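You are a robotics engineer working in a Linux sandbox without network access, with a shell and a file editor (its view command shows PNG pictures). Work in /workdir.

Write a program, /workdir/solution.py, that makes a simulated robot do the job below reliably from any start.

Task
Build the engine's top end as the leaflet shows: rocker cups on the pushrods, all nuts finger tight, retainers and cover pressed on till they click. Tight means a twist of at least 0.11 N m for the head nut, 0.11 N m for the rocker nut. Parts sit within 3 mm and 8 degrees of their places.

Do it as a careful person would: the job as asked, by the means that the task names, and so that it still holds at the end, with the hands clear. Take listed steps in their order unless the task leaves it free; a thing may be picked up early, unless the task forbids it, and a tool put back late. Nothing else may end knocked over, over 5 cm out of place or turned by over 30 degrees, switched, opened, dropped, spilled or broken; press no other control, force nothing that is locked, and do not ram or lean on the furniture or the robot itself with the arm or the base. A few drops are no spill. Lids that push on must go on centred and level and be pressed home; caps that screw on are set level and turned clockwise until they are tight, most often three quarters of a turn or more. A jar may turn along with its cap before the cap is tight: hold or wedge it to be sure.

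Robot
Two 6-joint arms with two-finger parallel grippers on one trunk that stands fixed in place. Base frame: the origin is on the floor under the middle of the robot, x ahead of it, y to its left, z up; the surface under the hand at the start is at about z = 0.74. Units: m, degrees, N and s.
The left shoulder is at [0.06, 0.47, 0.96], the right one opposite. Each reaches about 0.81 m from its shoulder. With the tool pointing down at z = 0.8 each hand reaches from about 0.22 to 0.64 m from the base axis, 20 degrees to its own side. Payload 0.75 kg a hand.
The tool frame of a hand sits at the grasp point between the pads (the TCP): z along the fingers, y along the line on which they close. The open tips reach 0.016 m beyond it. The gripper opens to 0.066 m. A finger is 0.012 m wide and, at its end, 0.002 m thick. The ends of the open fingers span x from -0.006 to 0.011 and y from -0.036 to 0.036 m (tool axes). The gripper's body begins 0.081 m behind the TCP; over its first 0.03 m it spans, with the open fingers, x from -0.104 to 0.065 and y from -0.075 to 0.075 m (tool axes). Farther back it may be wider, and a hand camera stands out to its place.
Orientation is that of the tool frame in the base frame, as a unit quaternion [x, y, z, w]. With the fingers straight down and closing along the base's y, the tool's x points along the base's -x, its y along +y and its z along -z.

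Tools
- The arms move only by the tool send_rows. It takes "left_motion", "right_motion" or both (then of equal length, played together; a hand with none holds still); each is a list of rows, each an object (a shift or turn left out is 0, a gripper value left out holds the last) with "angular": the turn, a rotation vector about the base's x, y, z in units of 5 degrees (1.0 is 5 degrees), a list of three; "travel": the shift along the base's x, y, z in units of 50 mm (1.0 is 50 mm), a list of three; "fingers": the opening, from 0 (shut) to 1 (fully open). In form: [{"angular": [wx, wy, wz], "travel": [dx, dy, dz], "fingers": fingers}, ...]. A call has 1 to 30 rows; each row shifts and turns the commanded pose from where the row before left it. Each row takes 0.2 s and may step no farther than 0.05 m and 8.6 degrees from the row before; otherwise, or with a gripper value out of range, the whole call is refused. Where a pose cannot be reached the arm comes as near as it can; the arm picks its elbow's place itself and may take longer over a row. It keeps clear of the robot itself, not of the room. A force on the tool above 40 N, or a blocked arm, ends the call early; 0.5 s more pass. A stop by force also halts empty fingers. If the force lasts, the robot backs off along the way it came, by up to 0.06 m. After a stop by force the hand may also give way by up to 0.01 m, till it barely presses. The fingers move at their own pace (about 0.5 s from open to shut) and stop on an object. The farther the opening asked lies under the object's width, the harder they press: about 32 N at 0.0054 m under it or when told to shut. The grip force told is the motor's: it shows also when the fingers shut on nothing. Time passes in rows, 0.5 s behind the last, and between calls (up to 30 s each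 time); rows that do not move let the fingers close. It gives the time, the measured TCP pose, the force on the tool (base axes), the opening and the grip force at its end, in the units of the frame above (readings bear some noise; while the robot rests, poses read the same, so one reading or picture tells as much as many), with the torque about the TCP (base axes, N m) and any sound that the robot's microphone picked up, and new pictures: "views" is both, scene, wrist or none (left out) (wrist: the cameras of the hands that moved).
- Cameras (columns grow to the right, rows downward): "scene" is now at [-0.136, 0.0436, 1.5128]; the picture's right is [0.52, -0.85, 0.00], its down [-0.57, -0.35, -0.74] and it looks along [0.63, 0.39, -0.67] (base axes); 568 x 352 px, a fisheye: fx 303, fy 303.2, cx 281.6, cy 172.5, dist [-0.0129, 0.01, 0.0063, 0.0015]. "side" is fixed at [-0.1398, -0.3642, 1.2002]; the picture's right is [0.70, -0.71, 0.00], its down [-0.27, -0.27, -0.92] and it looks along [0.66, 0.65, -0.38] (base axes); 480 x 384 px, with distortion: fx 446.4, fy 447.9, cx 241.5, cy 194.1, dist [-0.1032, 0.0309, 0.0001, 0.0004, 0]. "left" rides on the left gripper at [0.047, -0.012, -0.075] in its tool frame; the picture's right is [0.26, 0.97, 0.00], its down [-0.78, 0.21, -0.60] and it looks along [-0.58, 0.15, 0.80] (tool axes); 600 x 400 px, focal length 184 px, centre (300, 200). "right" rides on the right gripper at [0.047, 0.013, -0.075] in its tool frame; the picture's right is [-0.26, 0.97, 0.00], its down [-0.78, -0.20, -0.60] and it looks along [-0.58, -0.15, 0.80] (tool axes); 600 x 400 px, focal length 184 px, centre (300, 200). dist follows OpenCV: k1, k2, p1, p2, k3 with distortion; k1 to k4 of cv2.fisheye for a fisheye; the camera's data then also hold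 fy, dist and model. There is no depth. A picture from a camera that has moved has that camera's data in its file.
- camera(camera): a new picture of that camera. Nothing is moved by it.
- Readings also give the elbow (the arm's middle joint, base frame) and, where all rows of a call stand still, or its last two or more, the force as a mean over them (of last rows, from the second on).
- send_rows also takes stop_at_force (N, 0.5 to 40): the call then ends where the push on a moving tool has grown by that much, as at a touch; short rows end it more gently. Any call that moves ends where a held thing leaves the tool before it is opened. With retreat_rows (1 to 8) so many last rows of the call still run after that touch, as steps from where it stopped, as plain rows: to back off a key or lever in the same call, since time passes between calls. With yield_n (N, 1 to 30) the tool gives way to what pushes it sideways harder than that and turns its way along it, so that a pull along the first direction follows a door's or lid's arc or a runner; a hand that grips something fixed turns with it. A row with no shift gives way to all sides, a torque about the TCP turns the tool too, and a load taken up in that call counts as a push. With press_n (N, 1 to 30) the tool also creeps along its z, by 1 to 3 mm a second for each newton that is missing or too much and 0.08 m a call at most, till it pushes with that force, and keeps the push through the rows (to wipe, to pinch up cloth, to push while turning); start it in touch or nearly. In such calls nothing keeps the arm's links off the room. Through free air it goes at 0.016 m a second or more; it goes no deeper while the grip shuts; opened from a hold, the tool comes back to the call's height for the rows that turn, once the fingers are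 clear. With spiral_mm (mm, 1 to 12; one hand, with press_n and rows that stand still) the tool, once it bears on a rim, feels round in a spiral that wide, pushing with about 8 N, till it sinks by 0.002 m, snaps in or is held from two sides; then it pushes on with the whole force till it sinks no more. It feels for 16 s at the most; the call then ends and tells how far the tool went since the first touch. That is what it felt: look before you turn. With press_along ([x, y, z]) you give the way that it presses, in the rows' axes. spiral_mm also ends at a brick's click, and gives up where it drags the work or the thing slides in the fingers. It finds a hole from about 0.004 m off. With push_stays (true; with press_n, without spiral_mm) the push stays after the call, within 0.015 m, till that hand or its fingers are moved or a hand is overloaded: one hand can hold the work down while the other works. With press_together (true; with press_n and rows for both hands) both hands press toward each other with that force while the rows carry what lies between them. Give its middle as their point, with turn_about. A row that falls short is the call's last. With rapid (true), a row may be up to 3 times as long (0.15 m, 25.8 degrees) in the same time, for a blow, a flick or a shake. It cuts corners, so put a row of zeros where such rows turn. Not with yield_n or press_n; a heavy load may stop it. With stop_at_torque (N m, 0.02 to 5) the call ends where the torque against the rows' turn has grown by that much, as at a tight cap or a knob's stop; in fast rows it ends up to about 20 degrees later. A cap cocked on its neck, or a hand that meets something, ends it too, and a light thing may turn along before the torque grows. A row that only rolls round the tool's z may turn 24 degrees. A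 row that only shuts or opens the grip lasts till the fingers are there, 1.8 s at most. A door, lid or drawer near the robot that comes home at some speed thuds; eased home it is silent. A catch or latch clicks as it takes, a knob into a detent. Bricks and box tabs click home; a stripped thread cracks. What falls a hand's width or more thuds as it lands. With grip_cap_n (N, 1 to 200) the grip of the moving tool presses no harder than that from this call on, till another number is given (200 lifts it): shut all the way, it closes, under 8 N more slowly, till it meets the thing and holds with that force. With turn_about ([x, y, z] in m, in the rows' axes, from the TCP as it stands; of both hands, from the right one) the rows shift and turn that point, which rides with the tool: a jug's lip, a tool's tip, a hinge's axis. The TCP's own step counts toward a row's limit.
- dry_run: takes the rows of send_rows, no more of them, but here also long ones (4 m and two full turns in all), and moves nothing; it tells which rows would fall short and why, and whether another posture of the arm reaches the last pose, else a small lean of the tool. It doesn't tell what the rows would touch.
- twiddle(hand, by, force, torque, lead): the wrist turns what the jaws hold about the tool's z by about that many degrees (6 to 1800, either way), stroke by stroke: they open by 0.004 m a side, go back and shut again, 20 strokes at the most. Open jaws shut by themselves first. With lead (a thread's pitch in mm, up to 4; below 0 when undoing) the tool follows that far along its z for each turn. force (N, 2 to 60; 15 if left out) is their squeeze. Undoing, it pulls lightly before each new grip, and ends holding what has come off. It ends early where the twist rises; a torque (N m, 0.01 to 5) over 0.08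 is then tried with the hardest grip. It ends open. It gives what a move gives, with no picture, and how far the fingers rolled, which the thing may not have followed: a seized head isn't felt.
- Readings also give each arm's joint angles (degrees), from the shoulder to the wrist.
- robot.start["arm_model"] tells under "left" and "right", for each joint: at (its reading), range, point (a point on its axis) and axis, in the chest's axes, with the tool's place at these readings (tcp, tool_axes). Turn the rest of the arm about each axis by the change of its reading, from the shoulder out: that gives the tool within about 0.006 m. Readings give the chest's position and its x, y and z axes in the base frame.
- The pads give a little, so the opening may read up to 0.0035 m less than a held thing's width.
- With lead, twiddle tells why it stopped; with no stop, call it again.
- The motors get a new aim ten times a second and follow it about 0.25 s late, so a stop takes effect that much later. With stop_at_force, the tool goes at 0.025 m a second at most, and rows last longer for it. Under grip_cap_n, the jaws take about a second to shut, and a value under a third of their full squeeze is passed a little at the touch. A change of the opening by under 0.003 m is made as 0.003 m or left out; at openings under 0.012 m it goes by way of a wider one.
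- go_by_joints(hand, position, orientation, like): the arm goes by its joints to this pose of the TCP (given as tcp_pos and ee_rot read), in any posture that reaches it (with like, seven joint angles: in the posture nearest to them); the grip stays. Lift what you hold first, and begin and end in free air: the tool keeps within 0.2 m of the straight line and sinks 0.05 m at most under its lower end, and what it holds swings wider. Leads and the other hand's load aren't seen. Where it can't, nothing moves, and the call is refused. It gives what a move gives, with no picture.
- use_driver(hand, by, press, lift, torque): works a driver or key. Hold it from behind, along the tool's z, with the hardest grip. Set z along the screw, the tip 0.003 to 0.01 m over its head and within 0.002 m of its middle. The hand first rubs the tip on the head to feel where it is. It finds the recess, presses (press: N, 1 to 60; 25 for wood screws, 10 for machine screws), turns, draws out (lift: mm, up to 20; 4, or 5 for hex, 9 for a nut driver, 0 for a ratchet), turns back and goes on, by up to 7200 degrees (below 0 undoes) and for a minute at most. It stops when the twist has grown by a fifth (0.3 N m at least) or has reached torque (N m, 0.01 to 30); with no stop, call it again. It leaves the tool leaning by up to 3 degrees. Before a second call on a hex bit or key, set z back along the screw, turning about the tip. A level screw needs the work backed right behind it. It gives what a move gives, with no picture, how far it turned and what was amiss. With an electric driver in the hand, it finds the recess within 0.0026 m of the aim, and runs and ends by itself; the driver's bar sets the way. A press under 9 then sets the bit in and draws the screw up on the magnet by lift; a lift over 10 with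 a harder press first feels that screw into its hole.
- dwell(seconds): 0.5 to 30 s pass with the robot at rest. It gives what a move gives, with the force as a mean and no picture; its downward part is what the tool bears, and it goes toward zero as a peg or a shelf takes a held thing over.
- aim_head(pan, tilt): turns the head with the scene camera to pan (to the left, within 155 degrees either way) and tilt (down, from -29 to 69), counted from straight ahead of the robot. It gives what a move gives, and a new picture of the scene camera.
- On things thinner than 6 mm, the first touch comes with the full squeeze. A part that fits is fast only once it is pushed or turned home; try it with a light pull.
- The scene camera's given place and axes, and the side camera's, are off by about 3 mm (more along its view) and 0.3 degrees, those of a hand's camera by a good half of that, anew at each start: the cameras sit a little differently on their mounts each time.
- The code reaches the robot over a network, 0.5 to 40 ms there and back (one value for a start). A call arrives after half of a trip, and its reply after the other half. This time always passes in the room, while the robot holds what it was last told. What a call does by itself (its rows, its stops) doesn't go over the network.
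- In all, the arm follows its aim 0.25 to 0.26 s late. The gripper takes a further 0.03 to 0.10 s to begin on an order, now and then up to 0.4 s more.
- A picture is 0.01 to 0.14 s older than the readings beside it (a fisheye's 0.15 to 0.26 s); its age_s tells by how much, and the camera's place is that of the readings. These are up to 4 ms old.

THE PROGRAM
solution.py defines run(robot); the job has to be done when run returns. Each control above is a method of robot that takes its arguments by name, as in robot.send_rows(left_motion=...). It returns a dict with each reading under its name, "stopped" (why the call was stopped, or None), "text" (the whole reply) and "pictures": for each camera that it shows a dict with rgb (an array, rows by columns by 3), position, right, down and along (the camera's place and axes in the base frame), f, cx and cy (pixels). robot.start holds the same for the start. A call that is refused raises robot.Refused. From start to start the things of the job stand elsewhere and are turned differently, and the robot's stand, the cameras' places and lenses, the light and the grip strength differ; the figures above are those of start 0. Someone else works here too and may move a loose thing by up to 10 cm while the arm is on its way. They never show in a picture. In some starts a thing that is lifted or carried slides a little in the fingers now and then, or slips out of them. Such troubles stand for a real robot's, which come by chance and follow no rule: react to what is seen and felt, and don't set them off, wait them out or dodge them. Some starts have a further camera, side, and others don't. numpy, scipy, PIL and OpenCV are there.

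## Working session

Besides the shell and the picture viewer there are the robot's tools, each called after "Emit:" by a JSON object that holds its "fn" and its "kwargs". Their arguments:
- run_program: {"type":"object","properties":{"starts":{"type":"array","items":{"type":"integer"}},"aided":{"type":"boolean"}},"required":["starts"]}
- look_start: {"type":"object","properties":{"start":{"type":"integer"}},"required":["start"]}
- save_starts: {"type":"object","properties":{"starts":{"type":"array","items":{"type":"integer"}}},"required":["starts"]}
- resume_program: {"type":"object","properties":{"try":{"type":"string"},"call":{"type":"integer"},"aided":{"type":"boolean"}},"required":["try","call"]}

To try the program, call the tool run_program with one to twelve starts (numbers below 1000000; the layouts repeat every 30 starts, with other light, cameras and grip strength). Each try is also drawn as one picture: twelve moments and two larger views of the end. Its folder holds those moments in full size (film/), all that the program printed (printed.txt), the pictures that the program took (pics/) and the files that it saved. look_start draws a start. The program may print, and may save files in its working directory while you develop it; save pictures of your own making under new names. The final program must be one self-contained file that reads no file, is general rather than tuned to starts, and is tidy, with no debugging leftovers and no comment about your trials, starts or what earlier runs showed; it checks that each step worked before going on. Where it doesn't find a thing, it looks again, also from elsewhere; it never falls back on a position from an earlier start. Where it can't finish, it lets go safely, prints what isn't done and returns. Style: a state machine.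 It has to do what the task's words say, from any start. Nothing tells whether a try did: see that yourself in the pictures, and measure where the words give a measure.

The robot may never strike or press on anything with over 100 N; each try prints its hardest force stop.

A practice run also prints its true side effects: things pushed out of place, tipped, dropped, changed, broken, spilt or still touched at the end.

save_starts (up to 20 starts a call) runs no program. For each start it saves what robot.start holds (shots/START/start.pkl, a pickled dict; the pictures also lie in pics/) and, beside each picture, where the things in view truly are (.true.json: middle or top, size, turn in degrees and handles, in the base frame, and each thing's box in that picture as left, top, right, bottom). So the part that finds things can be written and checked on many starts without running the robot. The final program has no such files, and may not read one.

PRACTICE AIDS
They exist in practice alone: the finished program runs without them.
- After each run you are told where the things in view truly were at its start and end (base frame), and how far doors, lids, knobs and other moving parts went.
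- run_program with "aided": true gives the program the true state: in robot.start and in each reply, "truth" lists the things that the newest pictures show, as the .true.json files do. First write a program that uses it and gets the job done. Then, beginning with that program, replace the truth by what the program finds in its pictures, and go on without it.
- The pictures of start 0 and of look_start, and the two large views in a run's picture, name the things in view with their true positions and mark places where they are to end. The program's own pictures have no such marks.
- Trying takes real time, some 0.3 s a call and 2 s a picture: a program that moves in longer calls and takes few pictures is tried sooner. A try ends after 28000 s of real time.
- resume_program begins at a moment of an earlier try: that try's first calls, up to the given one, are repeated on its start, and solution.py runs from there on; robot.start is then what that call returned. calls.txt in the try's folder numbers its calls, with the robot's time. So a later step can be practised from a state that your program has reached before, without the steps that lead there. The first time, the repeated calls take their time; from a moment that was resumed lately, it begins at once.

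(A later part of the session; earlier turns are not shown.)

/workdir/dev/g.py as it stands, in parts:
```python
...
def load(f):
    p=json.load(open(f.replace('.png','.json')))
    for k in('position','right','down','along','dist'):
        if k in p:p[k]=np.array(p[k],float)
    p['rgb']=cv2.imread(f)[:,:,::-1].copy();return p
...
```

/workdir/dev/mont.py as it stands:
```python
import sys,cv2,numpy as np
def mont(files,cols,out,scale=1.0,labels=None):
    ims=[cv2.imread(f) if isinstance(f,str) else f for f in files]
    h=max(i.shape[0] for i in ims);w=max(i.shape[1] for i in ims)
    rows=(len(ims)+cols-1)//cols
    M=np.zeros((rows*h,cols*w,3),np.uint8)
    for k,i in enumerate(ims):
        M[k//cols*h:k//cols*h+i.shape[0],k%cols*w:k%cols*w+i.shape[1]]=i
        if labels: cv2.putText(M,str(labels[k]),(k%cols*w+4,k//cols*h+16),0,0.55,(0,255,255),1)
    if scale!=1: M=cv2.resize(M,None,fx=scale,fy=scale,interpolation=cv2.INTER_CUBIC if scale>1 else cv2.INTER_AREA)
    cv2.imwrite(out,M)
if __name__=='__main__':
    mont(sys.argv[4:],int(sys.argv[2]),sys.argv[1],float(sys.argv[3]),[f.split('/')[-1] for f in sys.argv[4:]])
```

View /workdir/tmp/m.png

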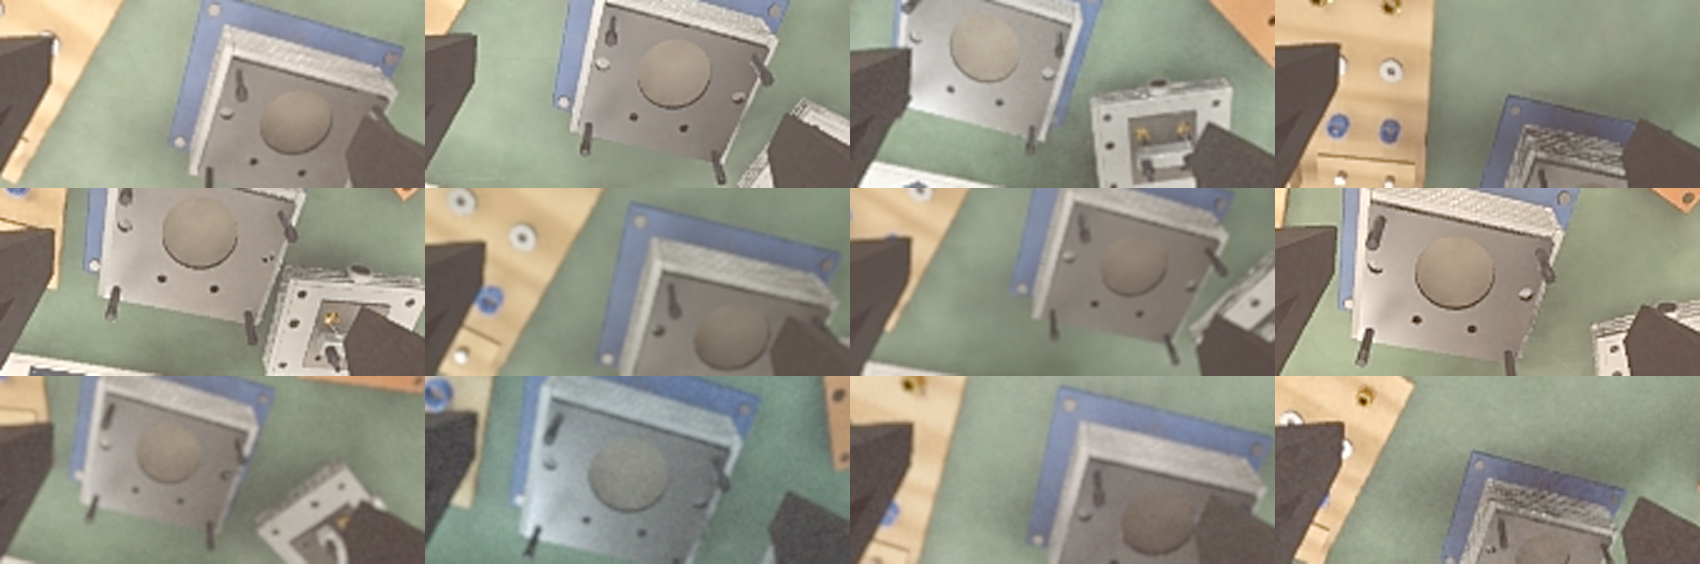

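```bash
mkdir -p /workdir/src && cd /workdir/src && cat > a_math.py <<'E'
import math

import cv2
import numpy as np
from scipy.spatial.transform import Rotation

# ------------------------------------------------------------------ poses (mm, radians)

DEG = math.pi / 180
UP = np.array([0.0, 0.0, 1.0])
norm = np.linalg.norm


def unit(v):
    return np.asarray(v, float) / (norm(v) + 1e-12)


def spin(vector):
    return cv2.Rodrigues(np.asarray(vector, float))[0]


def spin_vector(matrix):
    return Rotation.from_matrix(matrix).as_rotvec()


def frame(origin=(0, 0, 0), axes=np.eye(3)):
    pose = np.eye(4)
    pose[:3, :3], pose[:3, 3] = axes, origin
    return pose


def flat(x=0.0, y=0.0, z=0.0, yaw=0.0):
    return frame((x, y, z), spin((0, 0, yaw)))


def inverse(pose):
    return frame(-pose[:3, :3].T @ pose[:3, 3], pose[:3, :3].T)


def carry(pose, points):
    return np.asarray(points, float) @ pose[:3, :3].T + pose[:3, 3]


def heading(pose):
    return math.atan2(pose[1, 0], pose[0, 0])


def wrap(angle, period=2 * math.pi):
    return (angle + period / 2) % period - period / 2


def difference(pose, other):
    """The shift and the turn, in the outer frame, that lead from other to pose."""
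    return np.r_[pose[:3, 3] - other[:3, 3], spin_vector(pose[:3, :3] @ other[:3, :3].T)]


def nudged(pose, change):
    return frame(pose[:3, 3] + change[:3], spin(change[3:]) @ pose[:3, :3])


def lean(pose):
    return math.acos(min(1.0, max(-1.0, pose[2, 2])))


def slack(shift, turn, about=np.eye(4)):
    """Columns of one-sigma motions of a body: shifts (mm) along and turns (degrees)
    round the axes of the frame `about`, which is given in the body's own frame."""
    axes, origin = about[:3, :3], about[:3, 3]
    columns = [np.r_[axes[:, i] * s, 0, 0, 0] for i, s in enumerate(np.broadcast_to(shift, 3)) if s]
    columns += [np.r_[np.cross(origin, axes[:, i]), axes[:, i]] * t * DEG
                for i, t in enumerate(np.broadcast_to(turn, 3)) if t]
    return np.array(columns).T


def moved(pose, motion):
    """The pose after a small motion given in the body's own frame."""
    half = spin(motion[3:] / 2)
    return pose @ frame(half @ motion[:3], half @ half)

E
cat > b_shape.py <<'E'

# ------------------------------------------------------------------ shapes


class Shape:
    """What a camera can see of a thing (edges, outlines of upright cylinders) and the room it fills."""

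    def __init__(self):
        self.edges = np.zeros((0, 7))      # point, direction, length
        self.outlines = np.zeros((0, 6))   # point on the axis, radius, side, length
        self.boxes = []                    # pose, half sizes
        self.cylinders = []                # x, y, radius, bottom, top

    def line(self, a, b, step=3.0):
        a, b = np.array(a, float), np.array(b, float)
        length = norm(b - a)
        n = int(length / step + 0.63) or 1
        points = a + np.outer((np.arange(n) + 0.5) / n, b - a)
        self.edges = np.r_[self.edges, np.c_[points, np.tile(np.r_[unit(b - a), length / n], (n, 1))]]
        return self

    def path(self, corners, z, step=3.0):
        for a, b in zip(corners, list(corners[1:]) + [corners[0]]):
            self.line((*a, z), (*b, z), step)
        return self

    def rectangle(self, x0, x1, y0, y1, z, step=3.0):
        return self.path([(x0, y0), (x1, y0), (x1, y1), (x0, y1)], z, step)

    def ring(self, x, y, z, r, n=14):
        a = (np.arange(n) + 0.5) * 2 * math.pi / n
        c, s = np.cos(a), np.sin(a)
        self.edges = np.r_[self.edges, np.c_[x + r * c, y + r * s, z + 0 * a, -s, c, 0 * a, 0 * a + 2 * math.pi * r / n]]
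        return self

    def solid(self, x0, x1, y0, y1, z0, z1):
        self.boxes.append((flat((x0 + x1) / 2, (y0 + y1) / 2, (z0 + z1) / 2), np.array([x1 - x0, y1 - y0, z1 - z0]) / 2))
        return self

    def box(self, x0, x1, y0, y1, z0, z1, step=3.0, foot=True):
        self.solid(x0, x1, y0, y1, z0, z1).rectangle(x0, x1, y0, y1, z1, step)
        if foot:
            self.rectangle(x0, x1, y0, y1, z0, step)
        if z1 - z0 > 12:
            for x in (x0, x1):
                for y in (y0, y1):
                    self.line((x, y, z0), (x, y, z1), step)
        return self

    def rod(self, x, y, r, z0, z1, top=True, foot=False, step=2.0):
        self.cylinders.append((x, y, r, z0, z1))
        n = int((z1 - z0) / step + 0.63) or 1
        for side in (-1, 1):
            rows = [(x, y, z0 + (i + 0.5) * (z1 - z0) / n, r, side, (z1 - z0) / n) for i in range(n)]
            self.outlines = np.r_[self.outlines, rows]
        for z, wanted in ((z1, top), (z0, foot)):
            if wanted:
                self.ring(x, y, z, r, 12 if r < 5.2 else 24)
        return self

    def add(self, other, pose=np.eye(4), seen=True):
        """Takes in another shape that stands upright at pose."""
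        if seen:
            e, o = other.edges, other.outlines
            self.edges = np.r_[self.edges, np.c_[carry(pose, e[:, :3]), e[:, 3:6] @ pose[:3, :3].T, e[:, 6]]]
            self.outlines = np.r_[self.outlines, np.c_[carry(pose, o[:, :3]), o[:, 3:]]]
        self.boxes += [(pose @ p, h) for p, h in other.boxes]
        for x, y, r, z0, z1 in other.cylinders:
            x, y, z = carry(pose, (x, y, z0))
            self.cylinders.append((x, y, r, z, z + z1 - z0))
        return self

    def contour(self, eye):
        """Points, directions and lengths of all edges and outlines, as seen from eye."""
        o = self.outlines
        away = eye[:2] - o[:, :2]
        far = np.maximum(norm(away, axis=1), 1e-6)
        angle = np.arctan2(away[:, 1], away[:, 0]) + o[:, 4] * np.arccos(np.minimum(o[:, 3] / far, 1))
        points = o[:, :3] + o[:, 3:4] * np.c_[np.cos(angle), np.sin(angle), 0 * angle]
        return (np.r_[self.edges[:, :3], points], np.r_[self.edges[:, 3:6], np.tile(UP, (len(o), 1))],
                np.r_[self.edges[:, 6], o[:, 5] * (far > 1.3 * o[:, 3])])

    def hides(self, eye, points, grow=-0.3):
        """Which of the points lie behind this shape, seen from eye."""
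        hidden = np.zeros(len(points), bool)
        for pose, half in self.boxes:
            start = (eye - pose[:3, 3]) @ pose[:3, :3]
            ray = (points - eye) @ pose[:3, :3] + 1e-9
            a, b = (-half - grow - start) / ray, (half + grow - start) / ray
            enter, leave = np.minimum(a, b).max(1), np.maximum(a, b).min(1)
            hidden |= (enter < leave) & (enter < 1) & (leave > 0)
        if self.cylinders:
            x, y, r, z0, z1 = np.array(self.cylinders).T
            ray = (points - eye)[:, :, None] + 1e-9
            dx, dy = eye[0] - x, eye[1] - y
            aa = ray[:, 0] ** 2 + ray[:, 1] ** 2
            bb = (ray[:, 0] * dx + ray[:, 1] * dy) / aa
            root = np.sqrt(np.maximum(bb ** 2 - (dx ** 2 + dy ** 2 - (r + grow) ** 2) / aa, 0))
            a, b = (z0 - grow - eye[2]) / ray[:, 2], (z1 + grow - eye[2]) / ray[:, 2]
            enter, leave = np.maximum(-bb - root, np.minimum(a, b)), np.minimum(-bb + root, np.maximum(a, b))
            hidden |= ((enter < leave) & (enter < 1) & (leave > 0)).any(1)
        return hidden

    def distance(self, points):
        """How far each point is from the shape; below zero inside it."""
        best = np.full(len(points), 1e6)
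        for pose, half in self.boxes:
            d = abs((points - pose[:3, 3]) @ pose[:3, :3]) - half
            best = np.minimum(best, norm(np.maximum(d, 0), axis=1) + np.minimum(d.max(1), 0))
        for x, y, r, z0, z1 in self.cylinders:
            d = np.c_[np.hypot(points[:, 0] - x, points[:, 1] - y) - r, abs(points[:, 2] - (z0 + z1) / 2) - (z1 - z0) / 2]
            best = np.minimum(best, norm(np.maximum(d, 0), axis=1) + np.minimum(d.max(1), 0))
        return best

E
cat > d_vision.py <<'E'

# ------------------------------------------------------------------ seeing


def sample(image, where):
    """Values of an image at an array of (column, row) places."""
    grid = np.ascontiguousarray(where, np.float32).reshape(len(where), -1, 2)
    values = cv2.remap(image, grid, None, cv2.INTER_LINEAR, borderMode=cv2.BORDER_CONSTANT)
    return values.reshape(where.shape[:-1] + image.shape[2:])


class Fit:
    """Where a shape was found: its pose in the camera's frame, and how well it fits."""

    def __init__(self, pose, offset, spread, support, length):
        self.pose = pose
        self.offset = offset      # from the guess, in sigmas
        self.spread = spread      # covariance of the pose, in the shape's own frame
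        self.support = support    # share of the visible outline that the picture bears out
        self.length = length      # of the visible outline, in pixels


class Picture:
    def __init__(self, data):
        self.rgb = np.asarray(data["rgb"])
        self.focal = np.array([data["f"], data.get("fy", data["f"])], float)
        self.centre = np.array([data["cx"], data["cy"]], float) - 0.5
        self.fisheye = np.array(data["dist"], float) if data.get("model") == "fisheye" else None
        axes = Rotation.from_matrix(np.array([data["right"], data["down"], data["along"]]).T).as_matrix()
        self.pose = frame(np.array(data["position"]) * 1000, axes)
        self.free = np.zeros(self.rgb.shape[:2], np.uint8)
        self.free[2:-2, 2:-2] = 1
        self.colour = cv2.GaussianBlur(self.rgb.astype(np.float32), (0, 0), 0.6)
        self.du = cv2.Scharr(self.colour, cv2.CV_32F, 1, 0, scale=1 / 32)
        self.dv = cv2.Scharr(self.colour, cv2.CV_32F, 0, 1, scale=1 / 32)
        uu, vv, uv = (self.du ** 2).sum(2), (self.dv ** 2).sum(2), (self.du * self.dv).sum(2)
        self.faint = max(3.0, 2.5 * float(np.sqrt(np.percentile(uu + vv, 40))))
        self.grain = np.dstack([uu - vv, 2 * uv]) / (uu + vv + 4 * self.faint ** 2)[..., None]

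    def project(self, points):
        z = np.maximum(points[..., 2:], 1.0)
        xy = points[..., :2] / z
        if self.fisheye is not None:
            r = np.maximum(norm(xy, axis=-1, keepdims=True), 1e-9)
            t = np.arctan(r)
            xy = xy / r * t * np.polyval(np.r_[self.fisheye[::-1], 1], t * t)
        return xy * self.focal + self.centre

    def is_free(self, pixels):
        return sample(self.free, np.round(pixels)[:, None])[:, 0] > 0

    def outline(self, shape, pose, screens=()):
        """The visible contour points of a shape at pose: their places, their directions, and their pixel lengths."""
        eye = inverse(pose)[:3, 3]
        points, directions, lengths = shape.contour(eye)
        seen = carry(pose, points)
        pixels = self.project(seen)
        keep = np.flatnonzero((seen[:, 2] > 15) & (lengths > 0) & self.is_free(pixels))
        if len(keep):
            keep = keep[~shape.hides(eye, points[keep])]
        for screen, place in screens:
            back = inverse(place)
            keep = keep[~screen.hides(back[:3, 3], carry(back, seen[keep]), 0.8)]
        ahead = self.project(carry(pose, points[keep] + directions[keep] * 0.1))
        return points[keep], directions[keep], norm(ahead - pixels[keep], axis=1) * 10 * lengths[keep]

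    def linearise(self, pose, points, directions, motions):
        """Pixels, normals there, and how the pixels move with each of the motions."""
        pixels = self.project(carry(pose, points))
        along = self.project(carry(pose, points + directions * 0.1)) - pixels
        normals = along[:, ::-1] * (1, -1) / (norm(along, axis=1, keepdims=True) + 1e-9)
        flow = [(self.project(carry(pose, points + 1e-3 * (m[:3] + np.cross(m[3:], points)))) - pixels) * 1e3 for m in motions.T]
        return pixels, normals, np.stack(flow, 2)

    def nearest_edges(self, pixels, normals, reach):
        """For each pixel: how far along its normal the likeliest edge lies, and how clear that is (0 to 1)."""
        steps = np.arange(-reach - 0.5, reach + 0.6, 0.5)
        where = pixels[:, None] + steps[:, None] * normals[:, None]
        du, dv = sample(self.du, where), sample(self.dv, where)
        nu, nv = normals[:, 0, None, None], normals[:, 1, None, None]
        across, along = norm(du * nu + dv * nv, axis=2), norm(du * nv - dv * nu, axis=2)
        before, here, after = across[:, :-2], across[:, 1:-1], across[:, 2:]
        clear = np.maximum(here ** 2 - 3 * along[:, 1:-1] ** 2, 0) / (here ** 2 + 2 * self.faint ** 2)
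        clear *= (here >= before) & (here > after)
        place = steps[1:-1] + np.clip(0.25 * (after - before) / (2 * here - before - after + 1e-6), -0.25, 0.25)
        best = (clear * here ** 0.3 * np.exp(-(place / reach) ** 2)).argmax(1)
        rows = np.arange(len(pixels))
        return place[rows, best], clear[rows, best]

    def refine(self, shape, guess, motions, offset, screens=(), reaches=(3.0, 2.5, 2.0, 1.5)):
        """Draws the shape on to the edges near it."""
        for i, reach in enumerate(reaches):
            pose = moved(guess, motions @ offset)
            if i % 2 == 0:
                points, directions, lengths = self.outline(shape, pose, screens)
                if len(points) < 6:
                    return Fit(pose, offset, motions @ motions.T, 0.0, 0.0)
                share = np.minimum(lengths, 4.0)
            pixels, normals, flow = self.linearise(pose, points, directions, motions)
            slope = np.einsum("ni,nik->nk", normals, flow)
            gap, clear = self.nearest_edges(pixels, normals, reach)
            step = np.zeros(len(offset))
            for width in (0.7 * reach, 0.45 * reach, 0.35 * reach):
                weight = share * clear / (1 + ((gap - slope @ step) / width) ** 2) ** 2
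                sureness = (slope.T * weight) @ slope + np.eye(len(offset))
                step = np.linalg.solve(sureness, slope.T @ (weight * gap) - offset)
            offset = offset + step
        support = share @ (np.minimum(1.5 * clear, 1) * np.exp(-(gap - slope @ step) ** 2)) / share.sum()
        return Fit(moved(guess, motions @ offset), offset, motions @ np.linalg.inv(sureness) @ motions.T, support, share.sum())

    def candidates(self, shape, guess, motions, screens, count):
        """Offsets, within three sigma of the guess, at which the shape's outline runs with the picture's edges."""
        points, directions, lengths = self.outline(shape, guess, screens)
        if len(points) < 6:
            return []
        pick = np.linspace(0, len(points) - 1, min(len(points), 260)).astype(int)
        share = np.minimum(lengths[pick], 4.0)
        share /= share.sum()
        pixels, normals, flow = self.linearise(guess, points[pick], directions[pick], motions)
        doubled = np.c_[normals[:, 0] ** 2 - normals[:, 1] ** 2, 2 * normals[:, 0] * normals[:, 1]] * share[:, None]
        slope = np.einsum("ni,nik->nk", normals, flow)
        sizes, ways = np.linalg.eigh((slope.T * share) @ slope)
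        sizes, ways = np.sqrt(np.maximum(sizes[::-1], 1e-9)), ways[:, ::-1]
        grain = cv2.GaussianBlur(self.grain * self.free[..., None], (0, 0), 0.8)
        beam = np.zeros((1, len(sizes)))
        for i in np.flatnonzero(sizes > 0.4):
            n = min(int(3 * sizes[i] / 1.2), 24)
            steps = np.linspace(-3, 3, 2 * n + 1) if n else np.zeros(1)
            beam = (beam[:, None] + steps[:, None] * ways[:, i]).reshape(-1, len(sizes))
            beam = beam[norm(beam, axis=1) < 3.8]
            if i:
                where = pixels + np.einsum("nik,bk->bni", flow, beam, optimize=True)
                score = (sample(grain, where) * doubled).sum((1, 2)) - 0.003 * (beam ** 2).sum(1)
                beam = beam[np.argsort(-score)[:150]]
        chosen = []
        for offset in beam:
            if len(chosen) < count and all(norm((offset - c) @ ways * sizes) > 2.2 for c in chosen):
                chosen.append(offset)
        return chosen

    def fit(self, shape, guess, motions, screens=(), count=4):
        """The best pose of a shape near a guess; motions are the one-sigma ways in which the guess may be wrong."""
        offsets = [np.zeros(motions.shape[1])] + self.candidates(shape, guess, motions, screens, count)
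        fits = [self.refine(shape, guess, motions, offset, screens) for offset in offsets]
        best = max(fits, key=lambda f: f.support - 0.003 * f.offset @ f.offset)
        return self.refine(shape, guess, motions, best.offset, screens, (2.0, 1.5))

E
cd ../dev && cat > v.py <<'E'
from g import *
import time
for _f in ('a_math','b_shape','d_vision'): exec(open(f'/workdir/src/{_f}.py').read())
HAND_CAM=frame((47.2,-12.4,-75.6),Rotation.from_matrix([[0.2563,-0.7756,-0.5768],[0.9666,0.2055,0.1531],[-0.0002,-0.5968,0.8024]]).as_matrix())
FING=np.array([(10,0,15),(0,0,15),(10,2,15),(0,2,15),(18,11,-35),(-18,11,-35),(-27,6,-57),(13,0,-25),(-20,0,-40),(-27,24,-57),(19,24,-45)],float)
BUMP=np.array([(x,y,z) for y in(6,25) for x,z in((22,-44),(28,-46),(31,-52),(30,-58),(25,-63),(25,-70),(-25,-70),(-25,-50))],float)
def maskf(pic,gap,cam=HAND_CAM,grow=5):
    m=np.zeros_like(pic.free)
    for s in(-1,1):
        for B in(FING,BUMP):
            P=carry(inverse(cam),(B+[0,gap/2,0])*[1,s,1])
            cv2.fillConvexPoly(m,cv2.convexHull(np.round(np.clip(pic.project(P),-3000,3000)).astype(np.int32)),1)
    pic.free&=1-cv2.dilate(m,np.ones((2*grow+1,)*2,np.uint8))
def draw(pic,items,s=3,box=None,gamma=1,flip=True,pad=12):
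    im=pic.rgb[:,:,::-1].copy();im[pic.free==0]=im[pic.free==0]*.7+[60,0,0]
    im=(255*(im/255.)**gamma).astype(np.uint8)
    out=[]
    for it in items:
        pts,dr,l=pic.outline(it[0],it[1],it[2] if len(it)>2 else ())
        out.append(pic.project(carry(it[1],pts)))
    if box is None:
        a=np.vstack(out);box=(*np.maximum(a.min(0)-pad,0).astype(int),*np.minimum(a.max(0)+pad,im.shape[1::-1]).astype(int))
    if s>20: s=s/max(box[2]-box[0],box[3]-box[1])
    c=cv2.resize(im[box[1]:box[3],box[0]:box[2]],None,fx=s,fy=s,interpolation=cv2.INTER_CUBIC)
    for k,uv in enumerate(out):
        for u in uv: cv2.circle(c,tuple((((u-box[:2]+.5)*s-.5)*8).astype(int)),8,[(0,0,255),(0,255,0),(255,255,0),(255,0,255)][k%4],-1,cv2.LINE_AA,3)
    return cv2.rotate(c,cv2.ROTATE_180) if flip else c
E
cat > par.py <<'E'
from v import *
PM=[(a,b) for a in(-1,1) for b in(-1,1)]
def block(p):
    s=Shape();H=p['H']
    s.solid(-62,62,-52,52,-H,0).rectangle(-p['dx'],p['dx'],-p['dy'],p['dy'],0,4)
    s.solid(-p['fx'],p['fx'],-p['fy'],p['fy'],-H+12,p['fz']).rectangle(-p['fx'],p['fx'],-p['fy'],p['fy'],p['fz'],4)
    s.solid(-p['bx'],p['bx'],-p['by'],p['by'],-H-6,-H).rectangle(-p['bx'],p['bx'],-p['by'],p['by'],-H,5)
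    s.ring(0,p['cy'],0,p['cr'],40)
    for a,b in PM: s.rod(54*a,43*b,p['sr'],0,p['sh']); s.ring(p['hx']*a,p['hy']*b,-H+p['hz'],p['hr'])
    for a in(-1,1): s.ring(54*a,p['ddy'],0,p['dr']).ring(p['px']*a,p['py'],0,p['pr'])
    return s
BLOCK=dict(H=68,dx=62,dy=52,fx=68,fy=57.5,fz=-6,bx=86,by=74,cy=-15,cr=27.5,sr=4,sh=40,hx=78,hy=65,hz=2,hr=4.5,ddy=-10,dr=5.3,px=21,py=26,pr=3.75)
def head(p):
    s=Shape()
    s.solid(-p['fx'],p['fx'],-p['fy'],p['fy'],-30,p['fz']).rectangle(-p['fx'],p['fx'],-p['fy'],p['fy'],p['fz'],4)
    s.solid(-p['qx'],p['qx'],-p['qy'],p['qy'],0,p['qz']).rectangle(-p['qx'],p['qx'],-p['qy'],p['qy'],p['qz'])
    s.box(-p['ex'],p['ex'],-p['ey'],p['ey'],p['qz'],p['ez'],foot=False)
    for a,b in PM: s.ring(54*a,43*b,0,p['sr'])
    for a in(-1,1):
        s.ring(54*a,-10,0,p['dr']).ring(21*a,p['py'],p['qz'],p['pr'])
        s.rod(p['rx']*a,0,p['cr'],p['ez'],p['cz']).rod(p['rx']*a,0,p['rr'],p['cz'],p['rz'])
        s.rod(p['rx']*a,p['vy'],p['gr'],p['qz'],p['gz'],foot=True).rod(p['rx']*a,p['vy'],p['vr'],p['gz'],p['vz'])
    return s
HEAD=dict(fx=68.2,fy=57.3,fz=-.4,qx=34,qy=40,qz=5.5,ex=27,ey=7.5,ez=27,sr=4.6,dr=5.3,py=26,pr=3.6,rx=21,cr=6,cz=41,rr=2.7,rz=57.5,vy=-24,gr=6,gz=12,vr=2.6,vz=37.5)
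def gasket(p):
    s=Shape().rectangle(-62,62,-52,52,0).ring(0,p['cy'],0,p['cr'],40)
    for a,b in PM: s.ring(p['sx']*a,p['sy']*b,0,p['sr'])
    for a in(-1,1): s.ring(p['sx']*a,p['dy'],0,p['dr']).ring(p['px']*a,p['py'],0,p['pr'])
    return s
GASKET=dict(cy=-15,cr=27.5,sx=54,sy=43,sr=4.8,dy=-10,dr=5.5,px=21,py=26,pr=5.3)
def cover(p):
    s=Shape().box(-p['x'],p['x'],-p['y'],p['y'],0,p['z']).rod(0,0,p['r'],p['z'],p['k'],foot=True)
    return s
COVER=dict(x=38,y=44,z=78,r=14,k=92)
def hexa(r,a0=0): return [(r*math.cos(a0+i*math.pi/3),r*math.sin(a0+i*math.pi/3)) for i in range(6)]
def hnut(p):
    s=Shape().path(hexa(p['nr']),22,2).path(hexa(p['nb']),22,2).ring(0,0,p['nfz'],p['nf'],20);s.cylinders.append((0,0,p['nr']*.87,0,22))
    for x,y in hexa(p['nr']): s.line((x,y,2),(x,y,22))
    return s
def rnut(p):
    s=Shape().path(hexa(p['mr']),14,2).path(hexa(p['mr']),0,2).path(hexa(p['mb']),14,2);s.cylinders.append((0,0,p['mr']*.87,0,14))
    for x,y in hexa(p['mr']): s.line((x,y,0),(x,y,14))
    return s
def ret(p): return Shape().rod(0,0,p['tr'],0,p['tz'],foot=True).ring(0,0,p['tz'],p['tb'])
def spring(p): return Shape().rod(0,0,p['gr'],0,p['gz'],foot=True).ring(0,0,p['gz'],p['gb'],20)
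def rocker(p):
    s=Shape().ring(0,0,p['kz'],p['kb']).ring(0,0,p['kz'],p['kr'],20).ring(0,p['ky'],p['kz'],p['kc'],16).ring(0,p['ky'],p['kt'],p['kd'])
    for a in(-1,1):
        s.line((a*p['w1'],-6,p['kz']),(a*p['w2'],p['ke'],p['ez'])).line((a*p['w3'],6,p['kz']),(a*p['w4'],22,p['kz']))
    s.line((-p['w2'],p['ke'],p['ez']),(p['w2'],p['ke'],p['ez']),2)
    s.solid(-3,3,-30,30,0,11)
    return s
def tray(p):
    s=Shape().rectangle(p['x0'],p['x1'],p['y0'],p['y1'],0,6).solid(p['x0'],p['x1'],p['y0'],p['y1'],-10,0)
    s.box(p['a0'],p['a1'],p['b0'],p['b1'],0,p['c'],4).box(p['d0'],p['d1'],p['e0'],p['e1'],0,p['f'],4,foot=False)
    for x in(-87,-29,29,87): s.add(hnut(p),flat(x,0))
    for x in(-87,-37): s.add(ret(p),flat(x,60)).add(spring(p),flat(x,120)).rod(x,180,p['dr'],p['f'],p['dz'])
    for x in(33,88): s.rod(x,180,p['pr'],p['c'],p['pz'])
    for y in(60,120): s.add(rnut(p),flat(110,y))
    for x in(23,68): s.add(rocker(p),flat(x,p['ry']))
    return s
TRAY=dict(x0=-122,x1=128,y0=-28,y1=210,a0=8,a1=114,b0=165,b1=195,c=36,d0=-112,d1=-12,e0=164,e1=196,f=6,nr=7.2,nb=4.8,nf=8.4,nfz=1,mr=8,mb=3.7,tr=10,tz=8,tb=3.3,gr=9.7,gz=21.5,gb=7.5,dr=5,dz=20,pr=3,pz=109,ry=91,
  kz=12,kb=3.5,kr=8,ky=26,kc=7,kt=15,kd=4,w1=6,w2=3.3,ke=-31,ez=12,w3=6,w4=6)
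def ba(fn,p,views,free=None,its=4,prior=1.5):
    p=dict(p);keys=free or list(p)
    for it in range(its):
        sh=fn(p);shs=[fn({**p,k:p[k]+1e-3}) for k in keys]
        H=np.eye(len(keys))/prior**2;g=np.zeros(len(keys))
        for V in views:
            pic=V['pic'];M=slack(5,3)
            f=pic.refine(sh,V['T'],M,np.zeros(6),reaches=(2.5,2,1.5));V['T']=T=f.pose;V['f']=f
            eye=inverse(T)[:3,3];P,D,Ln=sh.contour(eye);seen=carry(T,P)
            keep=(seen[:,2]>15)&(Ln>0)&pic.is_free(pic.project(seen))&~sh.hides(eye,P)
            uv,n,fl=pic.linearise(T,P[keep],D[keep],M);Jc=np.einsum('ni,nik->nk',n,fl)
            Jp=np.array([((pic.project(carry(T,s2.contour(eye)[0][keep]))-uv)*n).sum(1)*1e3 for s2 in shs]).T
            gap,cl=pic.nearest_edges(uv,n,3 if it<its/2 else 2)
            ln=np.minimum(norm(pic.project(carry(T,P[keep]+D[keep]*.1))-uv,axis=1)*10*Ln[keep],4)
            w=ln*cl/(1+(gap/(2 if it<its/2 else 1))**2)**2
            A=np.linalg.inv((Jc.T*w)@Jc+np.eye(6));B=(Jp.T*w)@Jc
            H+=(Jp.T*w)@Jp-B@A@B.T;g+=Jp.T@(w*gap)-B@A@(Jc.T@(w*gap))
        d=np.linalg.solve(H,g)
        for k,x in zip(keys,d):p[k]+=x
    sd=np.sqrt(np.diag(np.linalg.inv(H)))
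    print(', '.join('%s=%.2f'%(k,p[k])+('?' if s>.15 else '') for k,s in zip(keys,sd)))
    print('support',[round(V['f'].support,2) for V in views])
    return p
def gather(fn,p,W,files,minlen=500,mins=.45):
    sh=fn(p);out=[]
    for f in files:
        pic=Picture(load(f));maskf(pic,66)
        G=inverse(pic.pose)@W
        if pic.outline(sh,G)[2].clip(0,4).sum()<minlen or norm(G[:3,3])>330: continue
        tool=inverse(W)@pic.pose@inverse(HAND_CAM)
        t=time.time();F=pic.fit(sh,G,slack(5,2.5,tool),count=8)
        d=difference(W@inverse(F.pose)@inverse(HAND_CAM),pic.pose@inverse(HAND_CAM))
        print(f[-28:-9],'%.2f %d'%(F.support,F.length),d[:3].round(1),(d[3:]/DEG).round(1),'%.2fs'%(time.time()-t))
        if F.support>mins: out.append(dict(pic=pic,T=F.pose,f=F,file=f))
    return out
FILES=sorted(glob.glob('/workdir/runs/004_start0/pics/*left.png'))+sorted(glob.glob('/workdir/runs/005_start0/pics/*left.png'))[1:]+sorted(glob.glob('/workdir/runs/006_start0/pics/*left.png'))[1:-5]
E
cat > ba1.py <<'E'
from par import *
V=gather(gasket,GASKET,flat(355,532,756,-76*DEG),FILES,700)
p=ba(gasket,GASKET,V)
V2=gather(head,HEAD,flat(526+7.8,537,771.5,-76*DEG),FILES,900)
p2=ba(head,HEAD,V2,its=6)
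mont([draw(v['pic'],[(head(p2),v['T'])],600) for v in V2[-6:]],3,'../tmp/m.png')
pickle.dump((p,p2),open('../tmp/p1.pkl','wb'))
E
python3 ba1.py
```

```text
004_start0/pics/013 0.96 920 [ 2.3  0.9 -2.6] [-0.6  0.1  1.2] 0.05s
004_start0/pics/015 0.96 947 [ 1.2  1.5 -1.5] [-0.5  0.1  1.4] 0.08s
005_start0/pics/027 0.96 845 [ 2.2  2.1 -2.1] [-0.9  0.4  1.3] 0.05s
005_start0/pics/032 0.90 742 [-0.1 -0.6 -2.9] [-0.8 -0.4  1. ] 0.05s
005_start0/pics/036 0.90 960 [-3.5  2.  -1.4] [-0.8 -0.2  0.9] 0.06s
005_start0/pics/045 0.96 729 [-0.4  1.  -2.7] [-0.6 -0.2  1.1] 0.04s
006_start0/pics/264 0.93 870 [ 2.5  3.6 -2.5] [-0.9  0.7  1.4] 0.06s
006_start0/pics/265 0.94 816 [ 1.   2.9 -2.3] [-1.   0.3  0.9] 0.05s
006_start0/pics/270 0.92 803 [-1.1  2.3 -1.7] [-0.7 -0.1  0.8] 0.05s
cy=-15.00, cr=27.48, sx=53.81, sy=42.84, sr=4.63, dy=-10.00, dr=5.37, px=20.90, py=25.82, pr=4.93
support [np.float64(0.98), np.float64(0.96), np.float64(0.98), np.float64(0.94), np.float64(0.93), np.float64(0.98), np.float64(0.95), np.float64(0.97), np.float64(0.95)]
004_start0/pics/002 0.68 1416 [ 1.3  2.5 -1. ] [-1.   0.2  0.5] 0.08s
004_start0/pics/005 0.67 1506 [1.6 2.2 0.2] [-1.1  0.6  0.4] 0.08s
004_start0/pics/011 0.75 1210 [ 3.6  0.  -1.4] [-0.8  0.7  0.4] 0.07s
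004_start0/pics/012 0.76 1501 [ 1.8  1.1 -0.9] [-0.8  0.2  0.5] 0.09s
004_start0/pics/013 0.74 967 [ 3.4  0.9 -2.1] [-0.7 -0.1  0.8] 0.07s
004_start0/pics/015 0.63 1084 [ 2.   1.6 -0.6] [-0.5 -0.1  0.9] 0.07s
005_start0/pics/023 0.72 1502 [ 0.9 -2.7 -1.5] [-0.8 -0.   0.7] 0.08s
005_start0/pics/032 0.75 949 [ 1.9 -1.7 -2.5] [-0.9 -0.3  0.5] 0.06s
005_start0/pics/033 0.73 1012 [ 1.4 -4.3 -1.3] [-0.6 -0.5  0.5] 0.08s
005_start0/pics/034 0.72 1637 [ 0.   1.2 -1.6] [-0.8 -0.1  0.3] 0.09s
005_start0/pics/036 0.71 1288 [-2.2  1.4 -1.7] [-1.  -0.1  0.5] 0.08s
005_start0/pics/039 0.77 956 [ 0.3  1.2 -3. ] [-1.1 -0.1 -0.1] 0.06s
006_start0/pics/259 0.71 1668 [ 0.5  0.3 -2. ] [-1.1  0.3  0.6] 0.08s
006_start0/pics/266 0.78 1306 [ 0.4  0.7 -1.8] [-1.  -0.   0.3] 0.08s
006_start0/pics/267 0.76 1388 [ 1.2 -1.1 -2.4] [-0.9 -0.1  0.7] 0.09s
006_start0/pics/269 0.79 1386 [ 1.2 -2.6 -1.1] [-0.9 -0.2  0.6] 0.08s
006_start0/pics/270 0.77 1323 [-0.1  1.5 -1. ] [-0.8  0.2  0.5] 0.08s
006_start0/pics/271 0.71 1357 [-2.6  1.6 -1.3] [-0.8  0.3  0.5] 0.08s
006_start0/pics/272 0.69 1004 [ 2.4  2.3 -0.9] [-0.6 -0.1  0.9] 0.07s
006_start0/pics/273 0.77 1513 [ 1.9  0.8 -1.4] [-0.7  0.2  0.6] 0.09s
006_start0/pics/275 0.69 1066 [ 2.9  1.4 -1.3] [-0.6  0.1  0.7] 0.07s
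006_start0/pics/276 0.68 992 [2.1 3.6 0.2] [-0.4  0.1  0.7] 0.07s
006_start0/pics/279 0.65 942 [ 2.9 -2.8 -0.8] [-0.4 -0.3  0.7] 0.07s
fx=68.79, fy=57.77, fz=-0.56, qx=33.99, qy=39.99, qz=5.87, ex=27.53, ey=7.43, ez=25.06, sr=4.49, dr=5.30, py=25.99, pr=3.59, rx=21.02, cr=5.91, cz=41.51, rr=2.74, rz=57.43, vy=-24.06, gr=6.05, gz=12.63, vr=2.65, vz=37.74
support [np.float64(0.71), np.float64(0.74), np.float64(0.77), np.float64(0.78), np.float64(0.76), np.float64(0.69), np.float64(0.74), np.float64(0.78), np.float64(0.75), np.float64(0.72), np.float64(0.72), np.float64(0.79), np.float64(0.76), np.float64(0.79), np.float64(0.79), np.float64(0.8), np.float64(0.81), np.float64(0.73), np.float64(0.71), np.float64(0.79), np.float64(0.74), np.float64(0.72), np.float64(0.71)]
```

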